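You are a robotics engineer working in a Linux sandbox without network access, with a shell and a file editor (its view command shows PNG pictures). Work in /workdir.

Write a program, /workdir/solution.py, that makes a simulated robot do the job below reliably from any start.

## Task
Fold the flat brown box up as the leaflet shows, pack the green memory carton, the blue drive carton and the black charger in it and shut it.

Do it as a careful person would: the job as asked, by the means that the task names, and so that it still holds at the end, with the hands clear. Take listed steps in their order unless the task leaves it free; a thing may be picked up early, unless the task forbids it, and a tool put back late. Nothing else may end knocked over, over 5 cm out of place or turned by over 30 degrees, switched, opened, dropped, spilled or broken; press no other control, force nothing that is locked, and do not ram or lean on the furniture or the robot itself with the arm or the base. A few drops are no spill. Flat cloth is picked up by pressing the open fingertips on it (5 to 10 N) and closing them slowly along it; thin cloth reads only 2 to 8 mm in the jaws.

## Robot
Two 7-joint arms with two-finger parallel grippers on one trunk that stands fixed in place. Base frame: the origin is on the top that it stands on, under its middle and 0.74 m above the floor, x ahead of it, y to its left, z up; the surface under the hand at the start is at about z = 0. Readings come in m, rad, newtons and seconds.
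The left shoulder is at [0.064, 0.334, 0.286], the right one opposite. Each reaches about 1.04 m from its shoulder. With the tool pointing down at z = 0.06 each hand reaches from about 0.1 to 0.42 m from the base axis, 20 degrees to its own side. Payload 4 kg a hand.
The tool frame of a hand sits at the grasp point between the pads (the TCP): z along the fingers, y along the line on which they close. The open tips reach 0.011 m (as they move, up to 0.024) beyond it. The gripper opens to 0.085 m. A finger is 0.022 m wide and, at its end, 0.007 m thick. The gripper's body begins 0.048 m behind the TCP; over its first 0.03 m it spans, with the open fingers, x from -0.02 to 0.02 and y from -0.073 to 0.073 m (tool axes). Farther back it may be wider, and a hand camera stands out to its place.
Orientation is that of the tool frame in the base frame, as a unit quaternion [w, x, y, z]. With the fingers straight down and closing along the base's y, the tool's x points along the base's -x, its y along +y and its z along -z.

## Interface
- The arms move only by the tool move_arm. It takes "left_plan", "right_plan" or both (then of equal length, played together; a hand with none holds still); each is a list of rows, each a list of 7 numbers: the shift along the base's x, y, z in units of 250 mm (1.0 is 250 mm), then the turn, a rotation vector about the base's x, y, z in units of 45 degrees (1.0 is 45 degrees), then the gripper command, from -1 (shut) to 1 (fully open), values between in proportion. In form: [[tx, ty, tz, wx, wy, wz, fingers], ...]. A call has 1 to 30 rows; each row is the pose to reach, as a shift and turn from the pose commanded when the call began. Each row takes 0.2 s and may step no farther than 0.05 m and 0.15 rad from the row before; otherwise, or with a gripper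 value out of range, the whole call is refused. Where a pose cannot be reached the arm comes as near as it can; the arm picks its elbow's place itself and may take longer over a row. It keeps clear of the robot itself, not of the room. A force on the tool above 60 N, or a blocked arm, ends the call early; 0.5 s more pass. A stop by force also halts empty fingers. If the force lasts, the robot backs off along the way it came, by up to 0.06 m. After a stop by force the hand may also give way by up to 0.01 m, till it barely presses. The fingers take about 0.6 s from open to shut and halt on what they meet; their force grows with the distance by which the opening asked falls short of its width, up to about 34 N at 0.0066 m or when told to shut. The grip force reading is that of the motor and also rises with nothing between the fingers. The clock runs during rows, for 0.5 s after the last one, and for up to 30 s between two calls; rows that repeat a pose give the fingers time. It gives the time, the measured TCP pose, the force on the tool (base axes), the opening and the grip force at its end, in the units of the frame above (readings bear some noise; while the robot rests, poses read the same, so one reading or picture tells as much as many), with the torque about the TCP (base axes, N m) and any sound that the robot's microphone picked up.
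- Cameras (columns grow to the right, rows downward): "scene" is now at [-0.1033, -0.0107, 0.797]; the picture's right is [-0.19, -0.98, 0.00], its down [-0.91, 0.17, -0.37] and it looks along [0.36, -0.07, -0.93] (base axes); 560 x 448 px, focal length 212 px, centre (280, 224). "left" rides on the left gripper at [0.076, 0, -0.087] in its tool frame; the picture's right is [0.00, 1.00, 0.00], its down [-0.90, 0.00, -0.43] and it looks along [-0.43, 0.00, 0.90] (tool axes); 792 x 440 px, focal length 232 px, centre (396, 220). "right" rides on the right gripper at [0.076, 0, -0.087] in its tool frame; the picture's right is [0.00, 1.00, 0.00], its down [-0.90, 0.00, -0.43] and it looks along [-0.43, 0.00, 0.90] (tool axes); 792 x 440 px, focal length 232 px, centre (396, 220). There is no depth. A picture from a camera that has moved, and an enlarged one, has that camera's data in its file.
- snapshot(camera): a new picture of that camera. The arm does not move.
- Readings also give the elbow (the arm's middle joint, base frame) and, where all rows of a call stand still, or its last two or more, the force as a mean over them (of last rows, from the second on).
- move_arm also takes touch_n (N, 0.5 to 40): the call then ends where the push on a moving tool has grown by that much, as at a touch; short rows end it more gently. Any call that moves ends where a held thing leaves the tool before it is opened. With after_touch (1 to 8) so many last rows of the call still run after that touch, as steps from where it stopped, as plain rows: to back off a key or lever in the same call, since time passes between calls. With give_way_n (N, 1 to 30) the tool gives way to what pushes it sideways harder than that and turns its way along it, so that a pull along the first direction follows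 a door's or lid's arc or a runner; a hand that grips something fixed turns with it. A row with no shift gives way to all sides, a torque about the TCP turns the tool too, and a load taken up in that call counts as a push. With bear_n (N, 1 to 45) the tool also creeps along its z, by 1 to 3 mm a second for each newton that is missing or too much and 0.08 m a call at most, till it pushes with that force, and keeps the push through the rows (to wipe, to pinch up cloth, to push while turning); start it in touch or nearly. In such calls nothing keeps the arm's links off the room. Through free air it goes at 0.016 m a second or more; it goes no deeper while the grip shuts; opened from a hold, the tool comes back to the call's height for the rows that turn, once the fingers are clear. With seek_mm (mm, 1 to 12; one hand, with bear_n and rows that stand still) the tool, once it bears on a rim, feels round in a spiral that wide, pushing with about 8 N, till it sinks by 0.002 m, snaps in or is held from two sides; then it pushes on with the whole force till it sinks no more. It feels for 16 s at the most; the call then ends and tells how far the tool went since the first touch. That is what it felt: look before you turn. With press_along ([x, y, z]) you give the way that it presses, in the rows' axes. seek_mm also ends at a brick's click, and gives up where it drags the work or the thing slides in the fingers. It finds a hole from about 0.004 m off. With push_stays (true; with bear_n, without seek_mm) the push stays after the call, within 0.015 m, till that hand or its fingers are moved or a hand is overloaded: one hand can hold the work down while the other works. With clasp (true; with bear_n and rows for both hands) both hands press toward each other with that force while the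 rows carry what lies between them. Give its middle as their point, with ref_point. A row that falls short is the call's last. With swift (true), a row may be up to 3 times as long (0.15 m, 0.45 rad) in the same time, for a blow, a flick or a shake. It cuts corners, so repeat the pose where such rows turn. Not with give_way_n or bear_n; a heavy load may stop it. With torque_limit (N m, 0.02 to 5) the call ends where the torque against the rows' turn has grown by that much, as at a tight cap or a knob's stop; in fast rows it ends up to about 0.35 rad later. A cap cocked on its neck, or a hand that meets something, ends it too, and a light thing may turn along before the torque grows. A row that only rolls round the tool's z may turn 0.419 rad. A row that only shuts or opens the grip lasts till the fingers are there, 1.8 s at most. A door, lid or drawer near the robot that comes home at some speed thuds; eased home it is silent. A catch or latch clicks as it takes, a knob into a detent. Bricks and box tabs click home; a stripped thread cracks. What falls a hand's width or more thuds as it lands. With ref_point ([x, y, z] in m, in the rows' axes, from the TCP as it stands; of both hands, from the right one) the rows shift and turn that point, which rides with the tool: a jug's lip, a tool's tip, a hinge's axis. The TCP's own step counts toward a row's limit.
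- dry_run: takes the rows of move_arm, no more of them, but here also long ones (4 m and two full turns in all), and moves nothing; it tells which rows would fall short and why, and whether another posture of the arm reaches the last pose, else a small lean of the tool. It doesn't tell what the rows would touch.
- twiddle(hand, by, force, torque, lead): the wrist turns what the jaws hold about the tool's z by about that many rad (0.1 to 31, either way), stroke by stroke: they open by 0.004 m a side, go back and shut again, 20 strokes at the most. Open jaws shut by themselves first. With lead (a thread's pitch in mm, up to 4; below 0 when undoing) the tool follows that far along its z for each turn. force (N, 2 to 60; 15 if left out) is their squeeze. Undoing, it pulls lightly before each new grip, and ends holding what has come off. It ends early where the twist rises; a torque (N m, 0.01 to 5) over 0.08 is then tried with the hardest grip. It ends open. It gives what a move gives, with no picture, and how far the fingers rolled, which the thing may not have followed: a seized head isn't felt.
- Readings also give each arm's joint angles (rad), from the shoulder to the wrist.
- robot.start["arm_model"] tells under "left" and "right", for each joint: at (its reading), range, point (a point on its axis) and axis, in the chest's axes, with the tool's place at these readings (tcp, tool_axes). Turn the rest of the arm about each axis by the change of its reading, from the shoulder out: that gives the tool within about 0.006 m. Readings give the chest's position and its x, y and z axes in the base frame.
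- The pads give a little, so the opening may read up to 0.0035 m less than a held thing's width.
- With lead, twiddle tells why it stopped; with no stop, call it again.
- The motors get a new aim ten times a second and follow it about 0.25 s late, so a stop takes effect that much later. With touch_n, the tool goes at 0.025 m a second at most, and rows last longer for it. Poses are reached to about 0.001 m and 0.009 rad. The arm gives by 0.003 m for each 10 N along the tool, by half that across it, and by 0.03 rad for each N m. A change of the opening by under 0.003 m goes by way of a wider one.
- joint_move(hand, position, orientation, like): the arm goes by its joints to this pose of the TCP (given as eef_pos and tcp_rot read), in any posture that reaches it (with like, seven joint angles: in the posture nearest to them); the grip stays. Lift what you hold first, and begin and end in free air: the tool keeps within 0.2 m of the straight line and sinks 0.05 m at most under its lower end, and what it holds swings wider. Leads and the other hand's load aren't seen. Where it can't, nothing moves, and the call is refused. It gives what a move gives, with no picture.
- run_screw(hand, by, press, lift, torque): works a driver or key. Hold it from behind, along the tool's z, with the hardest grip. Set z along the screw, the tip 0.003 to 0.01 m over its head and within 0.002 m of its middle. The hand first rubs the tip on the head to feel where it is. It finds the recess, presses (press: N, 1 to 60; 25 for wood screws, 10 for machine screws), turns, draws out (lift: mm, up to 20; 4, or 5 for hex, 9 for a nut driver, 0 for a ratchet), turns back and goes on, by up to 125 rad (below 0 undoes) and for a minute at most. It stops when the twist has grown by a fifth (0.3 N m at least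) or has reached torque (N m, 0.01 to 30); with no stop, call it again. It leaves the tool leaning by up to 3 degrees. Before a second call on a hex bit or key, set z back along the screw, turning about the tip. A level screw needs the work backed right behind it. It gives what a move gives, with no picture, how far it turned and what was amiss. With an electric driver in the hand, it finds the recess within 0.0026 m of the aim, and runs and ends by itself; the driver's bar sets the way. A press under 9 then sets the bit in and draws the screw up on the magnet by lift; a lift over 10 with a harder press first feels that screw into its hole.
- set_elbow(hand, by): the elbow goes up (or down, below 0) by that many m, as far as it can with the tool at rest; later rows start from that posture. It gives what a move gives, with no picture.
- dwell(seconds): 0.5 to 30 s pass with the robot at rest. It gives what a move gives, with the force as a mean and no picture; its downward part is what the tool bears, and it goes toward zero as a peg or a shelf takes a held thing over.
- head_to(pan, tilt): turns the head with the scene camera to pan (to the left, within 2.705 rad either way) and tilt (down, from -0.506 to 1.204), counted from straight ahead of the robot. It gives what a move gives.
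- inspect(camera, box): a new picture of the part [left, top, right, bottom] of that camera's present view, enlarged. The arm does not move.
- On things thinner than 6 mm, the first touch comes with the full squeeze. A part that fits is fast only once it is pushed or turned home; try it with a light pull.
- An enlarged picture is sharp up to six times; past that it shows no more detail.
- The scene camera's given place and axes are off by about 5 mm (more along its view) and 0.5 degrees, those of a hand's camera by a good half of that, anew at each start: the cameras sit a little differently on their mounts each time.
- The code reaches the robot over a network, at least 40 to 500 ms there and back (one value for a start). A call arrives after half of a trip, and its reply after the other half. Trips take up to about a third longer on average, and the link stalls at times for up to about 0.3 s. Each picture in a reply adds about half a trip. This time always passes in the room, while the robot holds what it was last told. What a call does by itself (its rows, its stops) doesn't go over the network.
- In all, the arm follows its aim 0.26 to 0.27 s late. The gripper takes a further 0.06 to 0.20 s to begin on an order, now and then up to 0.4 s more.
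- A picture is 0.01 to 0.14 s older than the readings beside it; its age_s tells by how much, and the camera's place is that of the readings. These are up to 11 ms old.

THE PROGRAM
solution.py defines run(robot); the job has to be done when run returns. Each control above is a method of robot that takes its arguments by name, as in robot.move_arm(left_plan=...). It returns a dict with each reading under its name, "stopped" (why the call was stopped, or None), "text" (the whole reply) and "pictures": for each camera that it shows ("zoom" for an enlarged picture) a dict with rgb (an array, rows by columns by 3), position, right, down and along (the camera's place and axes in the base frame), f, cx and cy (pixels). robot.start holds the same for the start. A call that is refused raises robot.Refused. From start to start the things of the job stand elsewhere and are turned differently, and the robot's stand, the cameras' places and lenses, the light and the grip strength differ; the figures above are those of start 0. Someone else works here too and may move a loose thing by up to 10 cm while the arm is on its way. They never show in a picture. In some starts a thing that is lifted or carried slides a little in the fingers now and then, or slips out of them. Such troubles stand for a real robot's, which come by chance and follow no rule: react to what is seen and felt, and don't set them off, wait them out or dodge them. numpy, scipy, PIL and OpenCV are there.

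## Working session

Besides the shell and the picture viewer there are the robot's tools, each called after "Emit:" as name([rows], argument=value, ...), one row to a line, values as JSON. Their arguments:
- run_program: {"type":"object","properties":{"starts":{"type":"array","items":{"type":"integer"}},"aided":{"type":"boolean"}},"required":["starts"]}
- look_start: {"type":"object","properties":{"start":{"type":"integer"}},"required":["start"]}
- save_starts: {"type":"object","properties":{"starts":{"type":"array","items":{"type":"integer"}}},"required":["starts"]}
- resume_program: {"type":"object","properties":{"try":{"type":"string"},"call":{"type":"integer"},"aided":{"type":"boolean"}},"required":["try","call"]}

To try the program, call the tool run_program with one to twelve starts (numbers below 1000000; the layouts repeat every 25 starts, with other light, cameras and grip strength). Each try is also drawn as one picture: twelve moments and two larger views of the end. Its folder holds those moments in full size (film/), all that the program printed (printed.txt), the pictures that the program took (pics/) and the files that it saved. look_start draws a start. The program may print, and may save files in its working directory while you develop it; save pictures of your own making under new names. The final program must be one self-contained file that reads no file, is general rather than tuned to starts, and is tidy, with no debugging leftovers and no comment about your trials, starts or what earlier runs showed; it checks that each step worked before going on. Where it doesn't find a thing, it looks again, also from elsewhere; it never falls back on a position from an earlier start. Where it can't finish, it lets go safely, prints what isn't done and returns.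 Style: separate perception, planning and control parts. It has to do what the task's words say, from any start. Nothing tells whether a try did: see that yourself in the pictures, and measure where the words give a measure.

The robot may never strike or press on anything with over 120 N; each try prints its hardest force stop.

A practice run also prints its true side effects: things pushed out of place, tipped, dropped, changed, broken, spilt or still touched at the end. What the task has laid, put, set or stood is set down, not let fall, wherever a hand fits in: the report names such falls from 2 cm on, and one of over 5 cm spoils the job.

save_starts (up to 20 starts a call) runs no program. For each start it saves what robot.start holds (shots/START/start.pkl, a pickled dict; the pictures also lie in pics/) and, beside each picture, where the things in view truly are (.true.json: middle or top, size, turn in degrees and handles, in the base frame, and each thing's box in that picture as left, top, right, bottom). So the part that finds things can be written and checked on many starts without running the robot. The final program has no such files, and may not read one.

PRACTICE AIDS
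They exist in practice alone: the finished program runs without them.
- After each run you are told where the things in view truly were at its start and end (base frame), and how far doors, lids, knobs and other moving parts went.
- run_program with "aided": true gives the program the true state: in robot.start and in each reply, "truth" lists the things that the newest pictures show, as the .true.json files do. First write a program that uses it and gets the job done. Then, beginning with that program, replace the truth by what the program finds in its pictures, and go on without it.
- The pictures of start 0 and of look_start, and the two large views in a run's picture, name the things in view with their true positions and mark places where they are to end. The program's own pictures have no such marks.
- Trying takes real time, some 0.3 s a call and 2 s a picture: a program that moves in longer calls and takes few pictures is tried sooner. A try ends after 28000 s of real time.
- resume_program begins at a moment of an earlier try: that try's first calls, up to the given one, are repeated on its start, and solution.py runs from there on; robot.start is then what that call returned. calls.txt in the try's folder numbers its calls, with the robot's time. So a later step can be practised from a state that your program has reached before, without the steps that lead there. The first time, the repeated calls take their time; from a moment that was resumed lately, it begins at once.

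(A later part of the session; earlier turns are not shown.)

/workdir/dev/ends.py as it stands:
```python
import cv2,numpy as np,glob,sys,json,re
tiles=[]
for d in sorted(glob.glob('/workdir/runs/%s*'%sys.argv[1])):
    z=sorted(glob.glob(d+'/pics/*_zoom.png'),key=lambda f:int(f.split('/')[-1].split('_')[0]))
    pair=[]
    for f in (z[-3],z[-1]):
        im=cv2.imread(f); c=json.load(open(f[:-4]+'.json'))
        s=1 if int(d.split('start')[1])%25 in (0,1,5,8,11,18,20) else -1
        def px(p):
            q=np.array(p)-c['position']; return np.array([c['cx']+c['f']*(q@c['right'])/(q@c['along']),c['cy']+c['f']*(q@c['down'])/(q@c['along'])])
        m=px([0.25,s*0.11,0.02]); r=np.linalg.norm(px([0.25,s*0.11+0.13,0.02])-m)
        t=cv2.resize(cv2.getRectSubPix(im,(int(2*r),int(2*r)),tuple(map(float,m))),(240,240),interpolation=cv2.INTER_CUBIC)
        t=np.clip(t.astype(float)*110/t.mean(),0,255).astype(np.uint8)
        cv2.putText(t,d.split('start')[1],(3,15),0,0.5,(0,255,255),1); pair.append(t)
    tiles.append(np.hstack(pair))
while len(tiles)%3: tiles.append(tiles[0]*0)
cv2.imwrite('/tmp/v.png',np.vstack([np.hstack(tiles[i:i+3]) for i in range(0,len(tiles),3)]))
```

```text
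truly, at the start (base frame, m): flat brown box middle [0.277, -0.064, 0.002], turned 74.0 degrees; green memory carton middle [0.294, -0.274, 0.009], turned 73.0 degrees; flat brown box inside top [0.276, -0.064, 0.003], turned 74.0 degrees; blue drive carton middle [0.194, -0.353, 0.009], turned 105.0 degrees; black charger middle [0.104, 0.192, 0.012], turned -105.0 degrees; flat brown box inner wall middle [0.413, -0.103, 0.002], turned to -0.0 degrees (shut 90.0, open 0.0); bracket screw middle [0.24, -0.557, 0.014], turned 90.0 degrees; flat brown box right front ear middle [0.399, 0.03, 0.002], turned to -0.0 degrees (shut 90.0, open 0.0); flat brown box wall top middle [0.388, -0.096, 0.002], turned to -0.0 degrees (shut 90.0, open 0.0); bracket screw middle [0.24, -0.589, 0.014], turned 90.0 degrees; flat brown box front wall middle [0.363, -0.089, 0.002], turned to -0.0 degrees (shut 90.0, open 0.0); bracket screw middle [0.24, -0.621, 0.014], turned 90.0 degrees; screw rack middle [0.24, -0.605, 0.007], turned 90.0 degrees; small screwdriver middle [0.12, -0.589, 0.076], turned 90.0 degrees; bracket screw middle [0.24, -0.653, 0.014], turned 90.0 degrees; flat brown box right side middle [0.311, 0.055, 0.002], turned to 0.0 degrees (shut 90.0, open 0.0)
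truly, at the end (base frame, m): flat brown box inside top [0.253, -0.116, 0.003], turned 1.0 degrees; flat brown box wall top middle [0.253, -0.181, 0.047], turned to 88.5 degrees (shut 90.0, open 0.0); flat brown box front wall middle [0.253, -0.184, 0.024], turned to 89.3 degrees (shut 90.0, open 0.0); flat brown box inner wall middle [0.253, -0.177, 0.025], turned to 90.6 degrees (shut 90.0, open 0.0); flat brown box lid flap middle [0.253, -0.173, 0.022], turned to 84.4 degrees (shut 90.0, open 0.0); flat brown box right side middle [0.354, -0.117, 0.024], turned to 90.0 degrees (shut 90.0, open 0.0); flat brown box right lid wing middle [0.349, -0.112, 0.026], turned to 93.9 degrees (shut 90.0, open 0.0); flat brown box lid middle [0.253, -0.111, 0.043], turned to 95.3 degrees (shut 90.0, open 0.0); flat brown box back wall middle [0.252, -0.05, 0.024], turned to 87.8 degrees (shut 90.0, open 0.0); flat brown box left lid wing middle [0.156, -0.114, 0.026], turned to 90.7 degrees (shut 90.0, open 0.0); flat brown box left side middle [0.151, -0.118, 0.024], turned to 89.7 degrees (shut 90.0, open 0.0); screw rack middle [0.24, -0.605, 0.007], turned 90.0 degrees; small screwdriver middle [0.12, -0.589, 0.076], turned 90.0 degrees; screwdriver stand middle [0.12, -0.59, 0.023], turned 90.0 degrees
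truly, parts that move: flat brown box inner wall turns from 90 (shut) to 0 (open) degrees: -0 at the start, -7 to 109.8 on the way, 90.6 at the end; flat brown box right front ear turns from 90 (shut) to 0 (open) degrees: -0 at the start, -3.8 to 147.1 on the way, 89.6 at the end; flat brown box wall top turns from 90 (shut) to 0 (open) degrees: -0 at the start, -0 to 98.6 on the way, 88.5 at the end; flat brown box front wall turns from 90 (shut) to 0 (open) degrees: -0 at the start, -0.1 to 92.2 on the way, 89.3 at the end; flat brown box right side turns from 90 (shut) to 0 (open) degrees: 0 at the start, 0 to 136.3 on the way, 90 at the end; flat brown box left front ear turns from 90 (shut) to 0 (open) degrees: -0 at the start, -1.3 to 147.4 on the way, 89.6 at the end; flat brown box left side turns from 90 (shut) to 0 (open) degrees: 0 at the start, 0 to 134.9 on the way, 89.7 at the end; flat brown box left back ear turns from 90 (shut) to 0 (open) degrees: 0 at the start, -1.3 to 154 on the way, 89.4 at the end
clear the bench: a move was stopped: stopped in row 20 (right hand): the held thing left the tool; the commanded pose is now the measured one
clear the bench: a move was stopped: stopped in row 7 (right hand): the held thing left the tool; the commanded pose is now the measured one
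pack the green memory carton: a move was stopped: stopped in row 15 (right hand): the held thing left the tool; the commanded pose is now the measured one
pack the black charger: a move was stopped: stopped in row 8 (right hand): the held thing left the tool; the commanded pose is now the measured one
pack the black charger: the black charger does not lie as it did
The box is folded, packed and shut.

start 417: the program ran to its end; ended at 822 s after 440 calls; force stops 0; side effects: none; picture: runs/077_start417/film.png
truly, at the start (base frame, m): flat brown box middle [0.207, 0.038, 0.002], turned 69.0 degrees; green memory carton middle [0.157, -0.302, 0.009], turned -159.0 degrees; flat brown box inside top [0.205, 0.039, 0.003], turned 69.0 degrees; blue drive carton middle [0.088, -0.147, 0.009], turned -3.0 degrees; black charger middle [0.227, 0.266, 0.012], turned -150.0 degrees; flat brown box right front ear middle [0.337, 0.12, 0.002], turned to -0.0 degrees (shut 90.0, open 0.0); flat brown box inner wall middle [0.338, -0.013, 0.002], turned to -0.0 degrees (shut 90.0, open 0.0); flat brown box right side middle [0.252, 0.154, 0.002], turned to 0.0 degrees (shut 90.0, open 0.0); flat brown box wall top middle [0.314, -0.004, 0.002], turned to -0.0 degrees (shut 90.0, open 0.0); flat brown box front wall middle [0.29, 0.006, 0.002], turned to -0.0 degrees (shut 90.0, open 0.0); flat brown box left front ear middle [0.247, -0.111, 0.002], turned to -0.0 degrees (shut 90.0, open 0.0); flat brown box right back ear middle [0.169, 0.186, 0.002], turned to 0.0 degrees (shut 90.0, open 0.0); flat brown box left side middle [0.161, -0.077, 0.002], turned to 0.0 degrees (shut 90.0, open 0.0); flat brown box back wall middle [0.124, 0.071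, 0.002], turned to -0.0 degrees (shut 90.0, open 0.0)
truly, at the end (base frame, m): flat brown box middle [0.254, -0.118, 0.002], turned 1.0 degrees; flat brown box inside top [0.254, -0.116, 0.003], turned 1.0 degrees; flat brown box wall top middle [0.255, -0.181, 0.047], turned to 88.3 degrees (shut 90.0, open 0.0); flat brown box front wall middle [0.255, -0.185, 0.024], turned to 89.3 degrees (shut 90.0, open 0.0); flat brown box inner wall middle [0.255, -0.178, 0.025], turned to 90.8 degrees (shut 90.0, open 0.0); flat brown box lid flap middle [0.255, -0.174, 0.022], turned to 86.2 degrees (shut 90.0, open 0.0); flat brown box right side middle [0.356, -0.117, 0.024], turned to 90.1 degrees (shut 90.0, open 0.0); flat brown box right lid wing middle [0.352, -0.113, 0.026], turned to 87.8 degrees (shut 90.0, open 0.0); flat brown box lid middle [0.254, -0.112, 0.043], turned to 93.8 degrees (shut 90.0, open 0.0); flat brown box back wall middle [0.254, -0.051, 0.024], turned to 89.3 degrees (shut 90.0, open 0.0); flat brown box left lid wing middle [0.158, -0.115, 0.026], turned to 93.0 degrees (shut 90.0, open 0.0); flat brown box left side middle [0.153, -0.119, 0.024], turned to 89.5 degrees (shut 90.0, open 0.0); screw rack middle [0.19, -0.555, 0.007], turned 90.0 degrees; small screwdriver middle [0.07, -0.539, 0.076], turned 90.0 degrees; screwdriver stand middle [0.07, -0.54, 0.023], turned 90.0 degrees
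truly, parts that move: flat brown box right front ear turns from 90 (shut) to 0 (open) degrees: -0 at the start, -8.3 to 150.6 on the way, 89.6 at the end; flat brown box inner wall turns from 90 (shut) to 0 (open) degrees: -0 at the start, -6.3 to 110.4 on the way, 90.8 at the end; flat brown box right side turns from 90 (shut) to 0 (open) degrees: 0 at the start, 0 to 138.4 on the way, 90.1 at the end; flat brown box wall top turns from 90 (shut) to 0 (open) degrees: -0 at the start, -0 to 99.1 on the way, 88.3 at the end; flat brown box front wall turns from 90 (shut) to 0 (open) degrees: -0 at the start, -0.1 to 91.3 on the way, 89.3 at the end; flat brown box left front ear turns from 90 (shut) to 0 (open) degrees: -0 at the start, -10.1 to 150.4 on the way, 89.6 at the end; flat brown box right back ear turns from 90 (shut) to 0 (open) degrees: 0 at the start, -8.3 to 152.8 on the way, 89.5 at the end; flat brown box left side turns from 90 (shut) to 0 (open) degrees: 0 at the start, 0 to 139.3 on the way, 89.5 at the end
clear the bench: the item came down on something
The box is folded, packed and shut.

start 419: the program ran to its end; ended at 1048 s after 512 calls; force stops 0; side effects: none; picture: runs/077_start419/film.png
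truly, at the start (base frame, m): flat brown box middle [0.146, 0.041, 0.002], turned 89.0 degrees; green memory carton middle [0.097, -0.185, 0.009], turned 50.0 degrees; flat brown box inside top [0.145, 0.041, 0.003], turned 89.0 degrees; blue drive carton middle [0.257, -0.29, 0.009], turned 169.0 degrees; black charger middle [0.191, 0.255, 0.012], turned -80.0 degrees; flat brown box inner wall middle [0.287, 0.039, 0.002], turned to 0.0 degrees (shut 90.0, open 0.0); flat brown box wall top middle [0.261, 0.039, 0.002], turned to -0.0 degrees (shut 90.0, open 0.0); flat brown box right front ear middle [0.24, 0.164, 0.002], turned to -0.0 degrees (shut 90.0, open 0.0); flat brown box front wall middle [0.236, 0.04, 0.002], turned to -0.0 degrees (shut 90.0, open 0.0); flat brown box left front ear middle [0.236, -0.084, 0.002], turned to -0.0 degrees (shut 90.0, open 0.0); flat brown box right side middle [0.148, 0.165, 0.002], turned to 0.0 degrees (shut 90.0, open 0.0); flat brown box left side middle [0.144, -0.083, 0.002], turned to 0.0 degrees (shut 90.0, open 0.0)
truly, at the end (base frame, m): flat brown box middle [0.259, -0.113, 0.002], turned 1.0 degrees; flat brown box inside top [0.259, -0.112, 0.003], turned 1.0 degrees; flat brown box wall top middle [0.26, -0.177, 0.046], turned to 92.1 degrees (shut 90.0, open 0.0); flat brown box front wall middle [0.26, -0.18, 0.024], turned to 89.4 degrees (shut 90.0, open 0.0); flat brown box inner wall middle [0.26, -0.173, 0.024], turned to 87.0 degrees (shut 90.0, open 0.0); flat brown box lid flap middle [0.26, -0.169, 0.022], turned to 85.6 degrees (shut 90.0, open 0.0); flat brown box right side middle [0.36, -0.112, 0.024], turned to 89.8 degrees (shut 90.0, open 0.0); flat brown box right lid wing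 middle [0.353, -0.108, 0.027], turned to 99.3 degrees (shut 90.0, open 0.0); flat brown box lid middle [0.259, -0.107, 0.043], turned to 94.2 degrees (shut 90.0, open 0.0); flat brown box back wall middle [0.257, -0.046, 0.024], turned to 88.7 degrees (shut 90.0, open 0.0); flat brown box left lid wing middle [0.162, -0.111, 0.027], turned to 93.0 degrees (shut 90.0, open 0.0); flat brown box left side middle [0.157, -0.115, 0.024], turned to 89.6 degrees (shut 90.0, open 0.0); screw rack middle [0.19, -0.555, 0.007], turned 90.0 degrees; small screwdriver middle [0.07, -0.539, 0.076], turned 90.0 degrees; screwdriver stand middle [0.07, -0.54, 0.023], turned 90.0 degrees
truly, parts that move: flat brown box inner wall turns from 90 (shut) to 0 (open) degrees: 0 at the start, -5.8 to 110 on the way, 87 at the end; flat brown box wall top turns from 90 (shut) to 0 (open) degrees: -0 at the start, -0 to 98.4 on the way, 92.1 at the end; flat brown box right front ear turns from 90 (shut) to 0 (open) degrees: -0 at the start, -0 to 142.7 on the way, 89.6 at the end; flat brown box front wall turns from 90 (shut) to 0 (open) degrees: -0 at the start, -0 to 94.7 on the way, 89.4 at the end; flat brown box left front ear turns from 90 (shut) to 0 (open) degrees: -0 at the start, -5.3 to 145.1 on the way, 89.6 at the end; flat brown box right side turns from 90 (shut) to 0 (open) degrees: 0 at the start, 0 to 133.7 on the way, 89.8 at the end; flat brown box left side turns from 90 (shut) to 0 (open) degrees: 0 at the start, 0 to 137 on the way, 89.6 at the end; flat brown box right back ear turns from 90 (shut) to 0 (open) degrees: 0 at the start, -0.2 to 150 on the way, 89.5 at the end
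fold up the left side: the left side stands at 67 degrees
fold the right lid wing: the right lid wing stands at 87 degrees
fold the lid flap: the lid flap stands at 23 degrees
pack the green memory carton: the fingers did not get a square grip on the green memory carton
The box is folded, packed and shut.

start 420: the program ran to its end; ended at 364 s after 182 calls; force stops 0; side effects: none; picture: runs/077_start420/film.png
truly, at the start (base frame, m): flat brown box middle [0.142, 0.035, 0.002], turned -89.0 degrees; green memory carton middle [0.276, 0.434, 0.009], turned 126.0 degrees; flat brown box inside top [0.144, 0.035, 0.003], turned -89.0 degrees; blue drive carton middle [0.285, 0.317, 0.009], turned 18.0 degrees; black charger middle [0.027, -0.154, 0.012], turned -66.0 degrees; small screwdriver middle [0.231, 0.639, 0.076], turned -90.0 degrees; leaflet middle [0.533, 0.099, 0.133], turned -92.0 degrees; flat brown box lid flap middle [0.395, 0.039, 0.002], turned to 0.0 degrees (shut 90.0, open 0.0); duct tape middle [0.53, 0.51, 0.024], turned -90.0 degrees; flat brown box lid middle [0.316, 0.038, 0.002], turned to -0.0 degrees (shut 90.0, open 0.0); screwdriver stand middle [0.23, 0.64, 0.023], turned -90.0 degrees; flat brown box left lid wing middle [0.317, 0.151, 0.002], turned to 0.0 degrees (shut 90.0, open 0.0); flat brown box right lid wing middle [0.32, -0.076, 0.002], turned to 0.0 degrees (shut 90.0, open 0.0); flat brown box back wall middle [0.232, 0.036, 0.002], turned to -0.0 degrees (shut 90.0, open 0.0); flat brown box left back ear middle [0.229, 0.16, 0.002], turned to 0.0 degrees (shut 90.0, open 0.0); flat brown box right back ear middle [0.233, -0.088, 0.002], turned to 0.0 degrees (shut 90.0, open 0.0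)
truly, at the end (base frame, m): flat brown box middle [0.234, -0.004, 0.002], turned 90.0 degrees; green memory carton middle [0.276, 0.434, 0.009], turned 126.0 degrees; flat brown box inside top [0.232, -0.004, 0.003], turned 90.0 degrees; blue drive carton middle [0.349, 0.374, 0.009], turned 90.0 degrees; black charger middle [0.302, 0.527, 0.012], turned 90.0 degrees; flat brown box right front ear middle [0.299, 0.076, 0.031], turned to 86.5 degrees (shut 90.0, open 0.0); leaflet middle [0.533, 0.099, 0.133], turned -92.0 degrees; flat brown box right side middle [0.234, 0.103, 0.023], turned to 74.6 degrees (shut 90.0, open 0.0); flat brown box left front ear middle [0.299, -0.082, 0.029], turned to 85.6 degrees (shut 90.0, open 0.0); hole punch lever middle [0.52, -0.392, 0.058], turned to -0.0 degrees (shut 0.0, open 16.0); flat brown box left side middle [0.234, -0.11, 0.024], turned to 78.3 degrees (shut 90.0, open 0.0); rubber stamp middle [0.56, -0.25, 0.039], turned -110.0 degrees; hole punch middle [0.53, -0.39, 0.019], turned -82.0 degrees; flat brown box right back ear middle [0.145, 0.104, 0.023], turned to -1.3 degrees (shut 90.0, open 0.0); flat brown box left back ear middle [0.17, -0.085, 0.029], turned to 88.0 degrees (shut 90.0, open 0.0); flat brown box wall top middle [0.349, -0.004, 0.002], turned to -0.0 degrees (shut 90.0, open 0.0)
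truly, parts that move: flat brown box lid flap turns from 90 (shut) to 0 (open) degrees: 0 at the start, 0 to 0 on the way, -0 at the end; flat brown box lid turns from 90 (shut) to 0 (open) degrees: -0 at the start, -0.1 to -0 on the way, -0 at the end; flat brown box left lid wing turns from 90 (shut) to 0 (open) degrees: 0 at the start, 0 to 0 on the way, 0 at the end; flat brown box right lid wing turns from 90 (shut) to 0 (open) degrees: 0 at the start, -0.1 to 0 on the way, -0 at the end; flat brown box back wall turns from 90 (shut) to 0 (open) degrees: -0 at the start, -0 to 0.2 on the way, 0 at the end; flat brown box left back ear turns from 90 (shut) to 0 (open) degrees: 0 at the start, -3.3 to 151 on the way, 88 at the end; flat brown box right back ear turns from 90 (shut) to 0 (open) degrees: 0 at the start, -1.6 to 0.2 on the way, -1.3 at the end; hole punch lever turns from 0 (shut) to 16 (open) degrees: -0 at the start, -0 to -0 on the way, -0 at the end
fold in the right front ear: a move was stopped: stopped in row 9 (left hand): the arm was blocked (upper arm on something outside); the commanded pose is now the measured one
letting go: a move was stopped: stopped in row 4 (left hand): the arm was blocked (upper arm on something outside); the commanded pose is now the measured one
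fold in the right front ear: a move was stopped: stopped in row 14 (left hand): the arm was blocked (upper arm on something outside); the commanded pose is now the measured one
letting go: a move was stopped: stopped in row 3 (left hand): the arm was blocked (upper arm on something outside); the commanded pose is now the measured one
fold in the right front ear: a move was stopped: stopped in row 3 (left hand): the arm was blocked (upper arm on something outside); the commanded pose is now the measured one
letting go: a move was stopped: stopped in row 3 (left hand): the arm was blocked (upper arm on something outside); the commanded pose is now the measured one
fold in the right front ear: a move was stopped: stopped in row 3 (left hand): the arm was blocked (upper arm on something outside); the commanded pose is now the measured one
letting go: a move was stopped: stopped in row 3 (left hand): the arm was blocked (upper arm on something outside); the commanded pose is now the measured one
fold in the right front ear: a move was stopped: stopped in row 3 (left hand): the arm was blocked (upper arm on something outside); the commanded pose is now the measured one
letting go: a move was stopped: stopped in row 3 (left hand): the arm was blocked (upper arm on something outside); the commanded pose is now the measured one
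fold in the right front ear: a move was stopped: stopped in row 3 (left hand): the arm was blocked (upper arm on something outside); the commanded pose is now the measured one
letting go: a move was stopped: stopped in row 3 (left hand): the arm was blocked (upper arm on something outside); the commanded pose is now the measured one
Not done: fold in the right front ear; fold in the right back ear; raise the front wall; roll the inner wall over and latch it; fold up the back wall; fold the left lid wing; fold the right lid wing; fold the lid flap; stand the box on its base; pack the green memory carton; pack the blue drive carton; pack the black charger; shut the lid.
```

```bash
cd /workdir; python3 dev/ends.py 077
```

```text
(no output)
```

View /tmp/v.png

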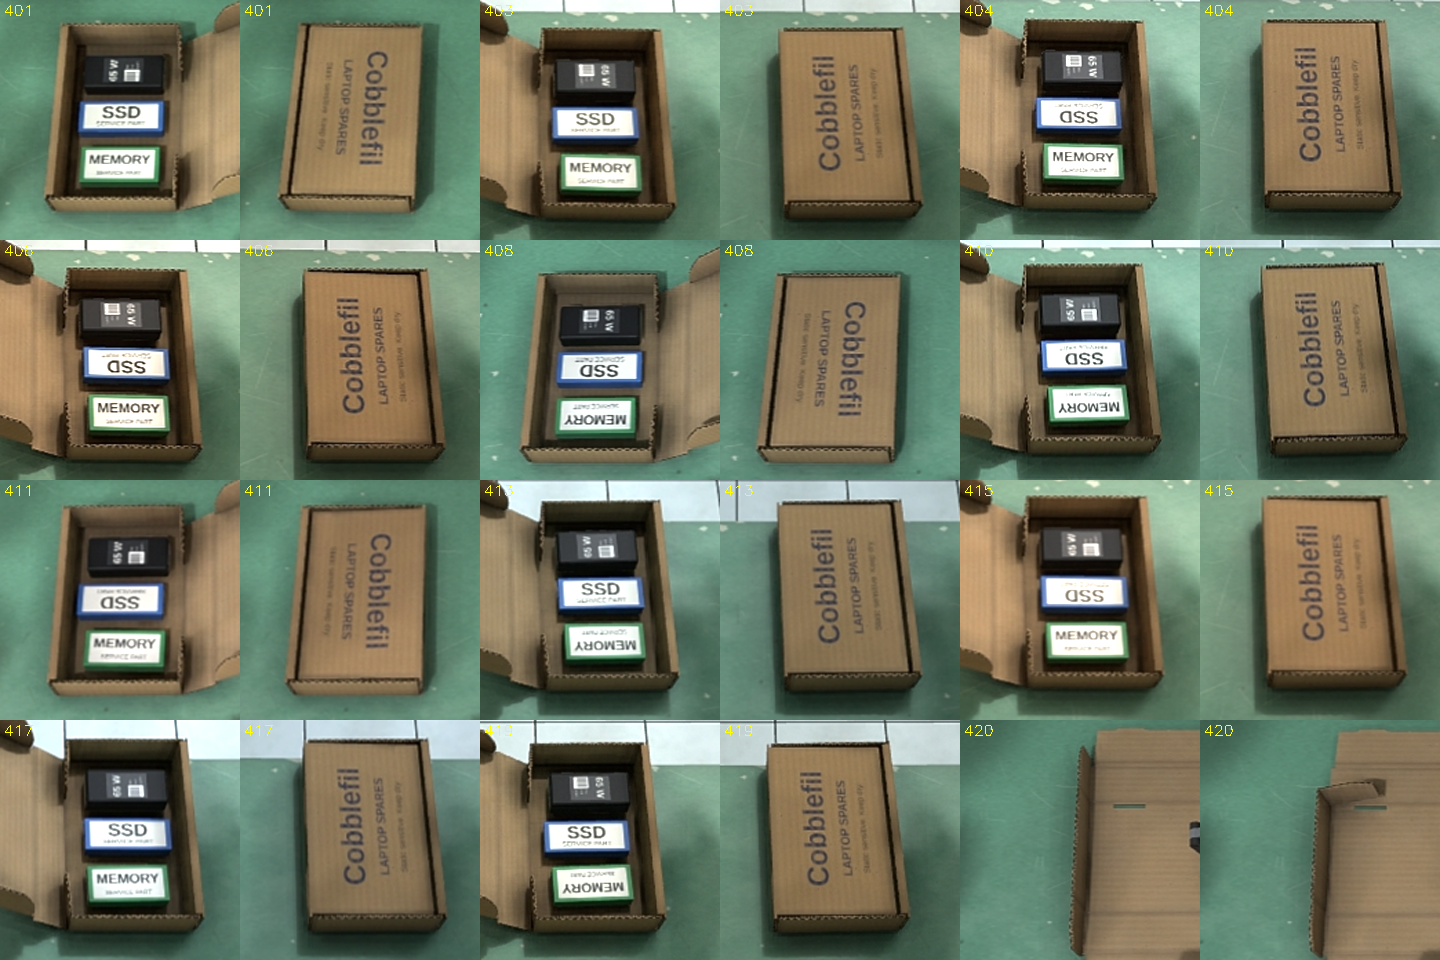

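View /workdir/runs/077_start420/film.png

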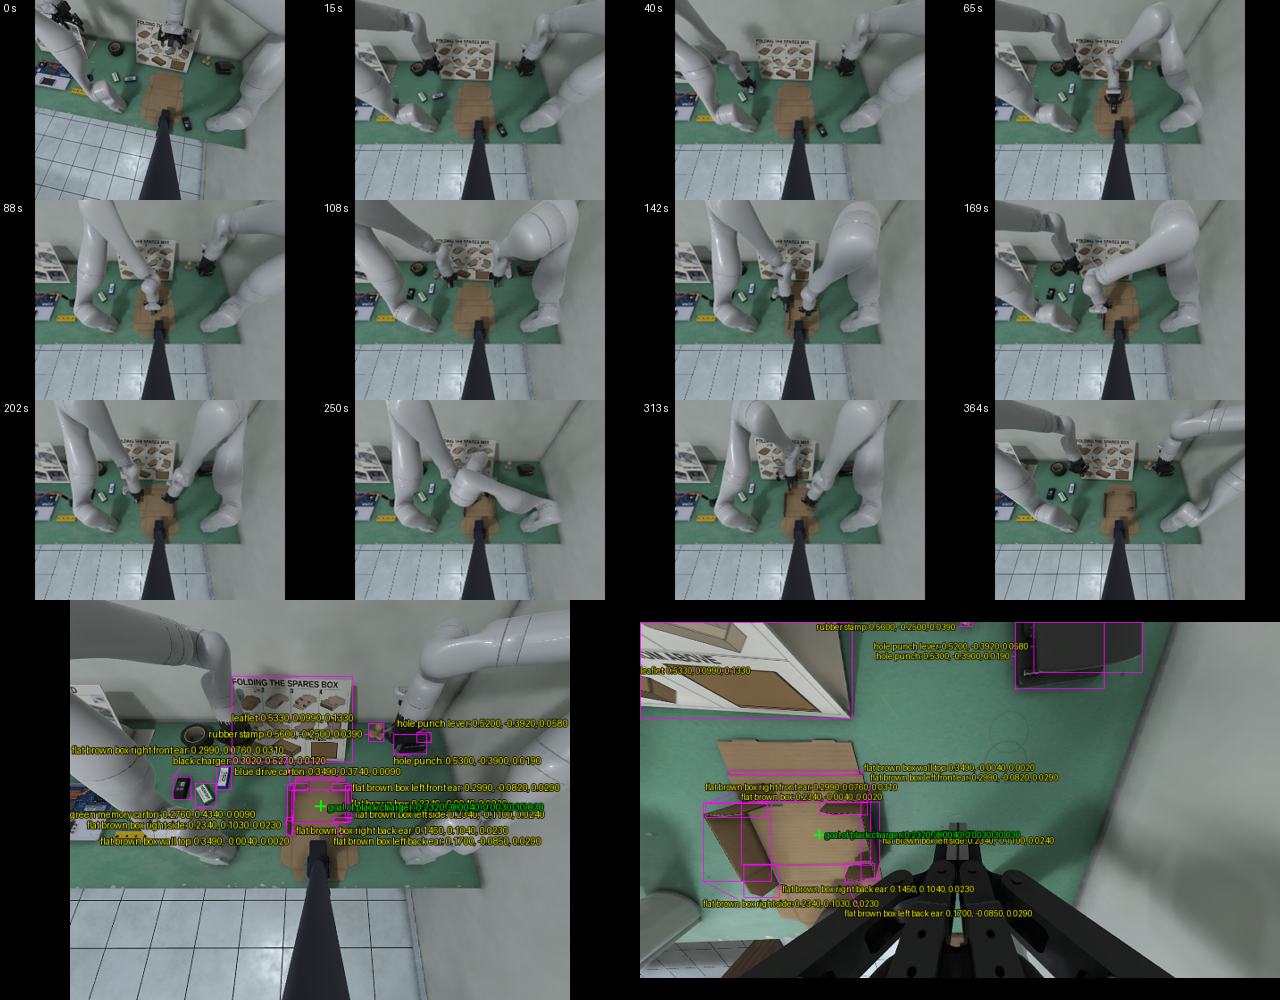

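```bash
cd /workdir; tail -42 runs/077_start420/calls.txt | tr '\n' ';'; grep -n "def elbow_swing" -A22 src/*.py; grep -n "def rest_pose" -A8 src/*.py; grep -n "def travel_path" -A48 src/*.py; grep -n "def plan_ear_fold" -A40 src/*.py; grep -c joint_move runs/07[0167]*/calls.txt | tr '\n' ' ' | sed 's/runs\///g; s/\/calls.txt//g; s/_start/:/g'
```

```text
141 288.8 s move_arm;142 288.9 s inspect;143 289.1 s snapshot;144 289.3 s snapshot;145 292.7 s move_arm;146 294.7 s move_arm;147 295.5 s move_arm;148 295.6 s inspect;149 295.8 s snapshot;150 300.0 s move_arm;151 304.6 s move_arm;152 310.2 s dwell;153 312.9 s move_arm;154 314.1 s move_arm;155 316.2 s move_arm;156 319.3 s move_arm;157 320.5 s move_arm;158 323.0 s move_arm;159 323.1 s inspect;160 323.3 s snapshot;161 323.5 s snapshot;162 327.9 s move_arm;163 329.8 s move_arm;164 330.6 s move_arm;165 330.8 s inspect;166 330.9 s snapshot;167 334.9 s move_arm;168 339.5 s move_arm;169 345.1 s dwell;170 347.8 s move_arm;171 348.9 s move_arm;172 349.9 s move_arm;173 353.4 s move_arm;174 354.5 s move_arm;175 355.6 s move_arm;176 356.8 s move_arm;177 357.9 s move_arm;178 359.0 s move_arm;179 360.2 s move_arm;180 361.3 s move_arm;181 362.4 s move_arm;182 363.5 s move_arm;src/3_planning.py:82:def elbow_swing(hand, pose, elbow):
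src/3_planning.py-83-    """How far the elbow stands out of the upright plane through shoulder and wrist."""
src/3_planning.py-84-    return abs((elbow - SHOULDERS[hand]) @ heading(outward(hand, pose) + 90))
src/3_planning.py-85-
src/3_planning.py-86-
src/3_planning.py-87-def clearance(balls, others):
src/3_planning.py-88-    if not len(others):
src/3_planning.py-89-        return 1.0
src/3_planning.py-90-    distances = np.linalg.norm(balls[:, None, :3] - others[None, :, :3], axis=2)
src/3_planning.py-91-    return (distances - balls[:, None, 3] - others[None, :, 3]).min()
src/3_planning.py-92-
src/3_planning.py-93-
src/3_planning.py-94-def split_attitude(rot):
src/3_planning.py-95-    """The camera's azimuth and the lean (a rotation vector) that make up a tool orientation."""
src/3_planning.py-96-    along = rot.apply(UP)
src/3_planning.py-97-    axis = np.cross(along, UP)
src/3_planning.py-98-    size = np.linalg.norm(axis)
src/3_planning.py-99-    lean = axis / size * np.arctan2(size, -along[2]) if size > 1e-9 else np.zeros(3)
src/3_planning.py-100-    return azimuth((Rotation.from_rotvec(-lean) * rot).apply(AHEAD)), lean
src/3_planning.py-101-
src/3_planning.py-102-
src/3_planning.py-103-def outward(hand, pose):
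src/3_planning.py-104-    """The camera's azimuth at which the last joint is in the middle of its range."""
src/3_planning.py:30:def rest_pose(hand):
src/3_planning.py-31-    """Out of the other hand's way, with the camera on the work."""
src/3_planning.py-32-    return Pose(np.array([0.36, SIDE[hand] * 0.27, 0.21]), attitude(AHEAD))
src/3_planning.py-33-
src/3_planning.py-34-
src/3_planning.py-35-def nearest_hand(place):
src/3_planning.py-36-    return 'left' if place.y > 0 else 'right'
src/3_planning.py-37-
src/3_planning.py-38-
src/3_planning.py:147:def travel_path(hand, start, last_joint, targets):
src/3_planning.py-148-    """Like straight_path, but the tool rolls the way round that keeps the last joint within its range,
src/3_planning.py-149-    and each leg bows out as far as it must to stay clear of the shoulder and the trunk."""
src/3_planning.py-150-    camera, lean = split_attitude(start.rot)
src/3_planning.py-151-    near = outward(hand, start) - SIDE[hand] * np.degrees(last_joint)
src/3_planning.py-152-    camera = near + wrap(camera - near)
src/3_planning.py-153-    bows = [(0.0, AHEAD), *itertools.product((0.03, 0.06, 0.09, 0.12, 0.16), (AHEAD, LEFTWARD, -LEFTWARD))]
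src/3_planning.py-154-    path = []
src/3_planning.py-155-    for target in within_bounds(targets):
src/3_planning.py-156-        next_camera, next_lean = split_attitude(target.rot)
src/3_planning.py-157-        next_camera = outward(hand, target) + wrap(next_camera - outward(hand, target))
src/3_planning.py-158-        shift, roll, tilt = target.pos - start.pos, next_camera - camera, next_lean - lean
src/3_planning.py-159-        turning = np.hypot(roll, np.degrees(np.linalg.norm(tilt)))
src/3_planning.py-160-        needed, legs = min(leeway(hand, [start]), leeway(hand, [target]), 0.012) - 0.003, []
src/3_planning.py-161-        for bow, way in bows:
src/3_planning.py-162-            count = int(max(np.linalg.norm(np.abs(shift) + np.pi * bow * np.abs(way)) / 0.045, turning / 7)) + 1
src/3_planning.py-163-            leg = [Pose(start.pos + shift * share + bow * np.sin(np.pi * share) * way,
src/3_planning.py-164-                        Rotation.from_rotvec(lean + tilt * share) * attitude(heading(camera + roll * share)),
src/3_planning.py-165-                        target.gap) for share in np.linspace(0, 1, count + 1)[1:]]
src/3_planning.py-166-            legs.append((min(leeway(hand, leg), needed) - 0.02 * bow, leg))
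src/3_planning.py-167-            if legs[-1][0] >= needed - 0.02 * bow:
src/3_planning.py-168-                break
src/3_planning.py-169-        path += max(legs, key=lambda leg: leg[0])[1]
src/3_planning.py-170-        start, camera, lean = target, next_camera, next_lean
src/3_planning.py-171-    return path
src/3_planning.py-172-
src/3_planning.py-173-
src/3_planning.py-174-def plan_hold(hand, points, obstacles):
src/3_planning.py-175-    """A pose that presses the shut fingers on one of the points, clear of the obstacles."""
src/3_planning.py-176-    options = []
src/3_planning.py-177-    for (rank, point), camera, ahead, aside in itertools.product(
src/3_planning.py-178-            enumerate(points), (0, -90, 90), (0, 10, 20, 30), (-20, -10, 0, 10, 20)):
src/3_planning.py-179-        pose = tips_on(point, attitude(heading(camera), (AHEAD, ahead), (LEFTWARD, aside)))
src/3_planning.py-180-        cost = 0.0002 * np.hypot(ahead, aside) + 0.001 * rank
src/3_planning.py-181-        options.append((leeway(hand, [pose, pose.raised(0.07)], obstacles), cost, pose))
src/3_planning.py-182-    return best_choice(options, 'a place to hold the box')
src/3_planning.py-183-
src/3_planning.py-184-
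src/3_planning.py-185-@dataclass(frozen=True)
src/3_planning.py-186-class Pusher:
src/3_planning.py-187-    """Shut fingers that work with their narrow side, in the upright plane across a crease.
src/3_planning.py-188-
src/3_planning.py-189-    The wrist leans along the crease by lean; the camera is on the outer (1) or the inner (-1) side.
src/3_planning.py-190-    """
src/3_planning.py-191-    crease: np.ndarray
src/3_planning.py-192-    out: np.ndarray
src/3_planning.py-193-    lean: float = 0.0
src/3_planning.py-194-    camera: int = 1
src/3_planning.py-195-
src/3_planning.py:249:def plan_ear_fold(box, side, end, top):
src/3_planning.py-250-    """The hand and pose function that fold an ear in, and the other hand's hold."""
src/3_planning.py-251-    def sweep(at):
src/3_planning.py-252-        return [at(-35, 75), at(-35), at(40), at(90), at(top), at(60, 70)]
src/3_planning.py-253-
src/3_planning.py-254-    hand = 'left' if box.place.axis(side, 0)[1] > 0 else 'right'
src/3_planning.py-255-    options = []
src/3_planning.py-256-    for leans in itertools.product((0, 5, 10, 15), repeat=2):
src/3_planning.py-257-        at = ear_poses(box, side, end, top, leans)
src/3_planning.py-258-        options.append((leeway(hand, sweep(at)), 0.0004 * leans[0] + 0.0006 * leans[1], at))
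src/3_planning.py-259-    at = best_choice(options, 'an ear', enough=0.015)
src/3_planning.py-260-    points = [box.place.point(-side * x, -end * y, CARD) for x, y in ((55, 20), (40, 20), (55, 0), (40, 0))]
src/3_planning.py-261-    card = card_balls(box, in_tray=False) - (0, 0, 0, FINGER_BALL_SLACK)
src/3_planning.py-262-    return hand, at, plan_hold(OTHER[hand], points, np.concatenate([hand_balls(sweep(at)), card]))
src/3_planning.py-263-
src/3_planning.py-264-
src/3_planning.py-265-def plan_clasp(places):
src/3_planning.py-266-    """For each hand, a function from a place of the flat blank and a stand-off to the pose at its edge."""
src/3_planning.py-267-    def edge_poses(hand, y, half_width, lean, camera):
src/3_planning.py-268-        side = SIDE[hand] * np.sign(places[0].axis(1, 0)[1])
src/3_planning.py-269-
src/3_planning.py-270-        def at(place, off):
src/3_planning.py-271-            return Pusher(place.point(0, y), place.axis(side, 0), lean, camera).at(half_width + off, -0.2)
src/3_planning.py-272-
src/3_planning.py-273-        return at
src/3_planning.py-274-
src/3_planning.py-275-    options = []
src/3_planning.py-276-    ends = (places[0], places[len(places) // 2], places[-1])
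src/3_planning.py-277-    for y, half_width in ((0, 146.5), (-40, 146.5), (40, 146.5), (-85, 144.4), (80, 144.4), (186, 133)):
src/3_planning.py-278-        rooms, cost, edges = [], 0.0, {}
src/3_planning.py-279-        for hand in HANDS:
src/3_planning.py-280-            tries = []
src/3_planning.py-281-            for lean, camera in itertools.product(range(-24, 25, 4), (1, -1)):
src/3_planning.py-282-                edge = edge_poses(hand, y, half_width, lean, camera)
src/3_planning.py-283-                poses = [edge(places[0], 12)] + [edge(place, 0) for place in ends] + [edge(places[-1], 12)]
src/3_planning.py-284-                far = max(pose.pos[0] for pose in poses) - 0.33
src/3_planning.py-285-                tries.append((leeway(hand, poses), 0.0004 * abs(lean) + 0.003 * (camera < 0) + 0.2 * max(far, 0), edge))
src/3_planning.py-286-            room, price, edges[hand] = max(tries, key=lambda option: min(option[0], ENOUGH_ROOM) - option[1])
src/3_planning.py-287-            rooms.append(room)
src/3_planning.py-288-            cost += price
src/3_planning.py-289-        options.append((min(rooms), cost, edges))
070:225:3 070:226:2 070:228:1 070:230:2 070:232:4 070:233:2 070:236:1 070:239:2 070:241:2 070:243:2 070:245:2 070:246:2 071:302:2 071:304:2 071:306:2 071:309:2 071:310:1 071:312:0 071:313:1 071:315:3 071:319:4 071:322:3 071:323:3 071:324:2 076:400:3 076:402:2 076:405:1 076:407:3 076:409:2 076:412:2 076:414:1 076:416:2 076:418:3 076:421:2 076:423:3 076:424:3 077:401:2 077:403:2 077:404:3 077:406:1 077:408:2 077:410:4 077:411:4 077:413:1 077:415:2 077:417:3 077:419:2 077:420:0 
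```

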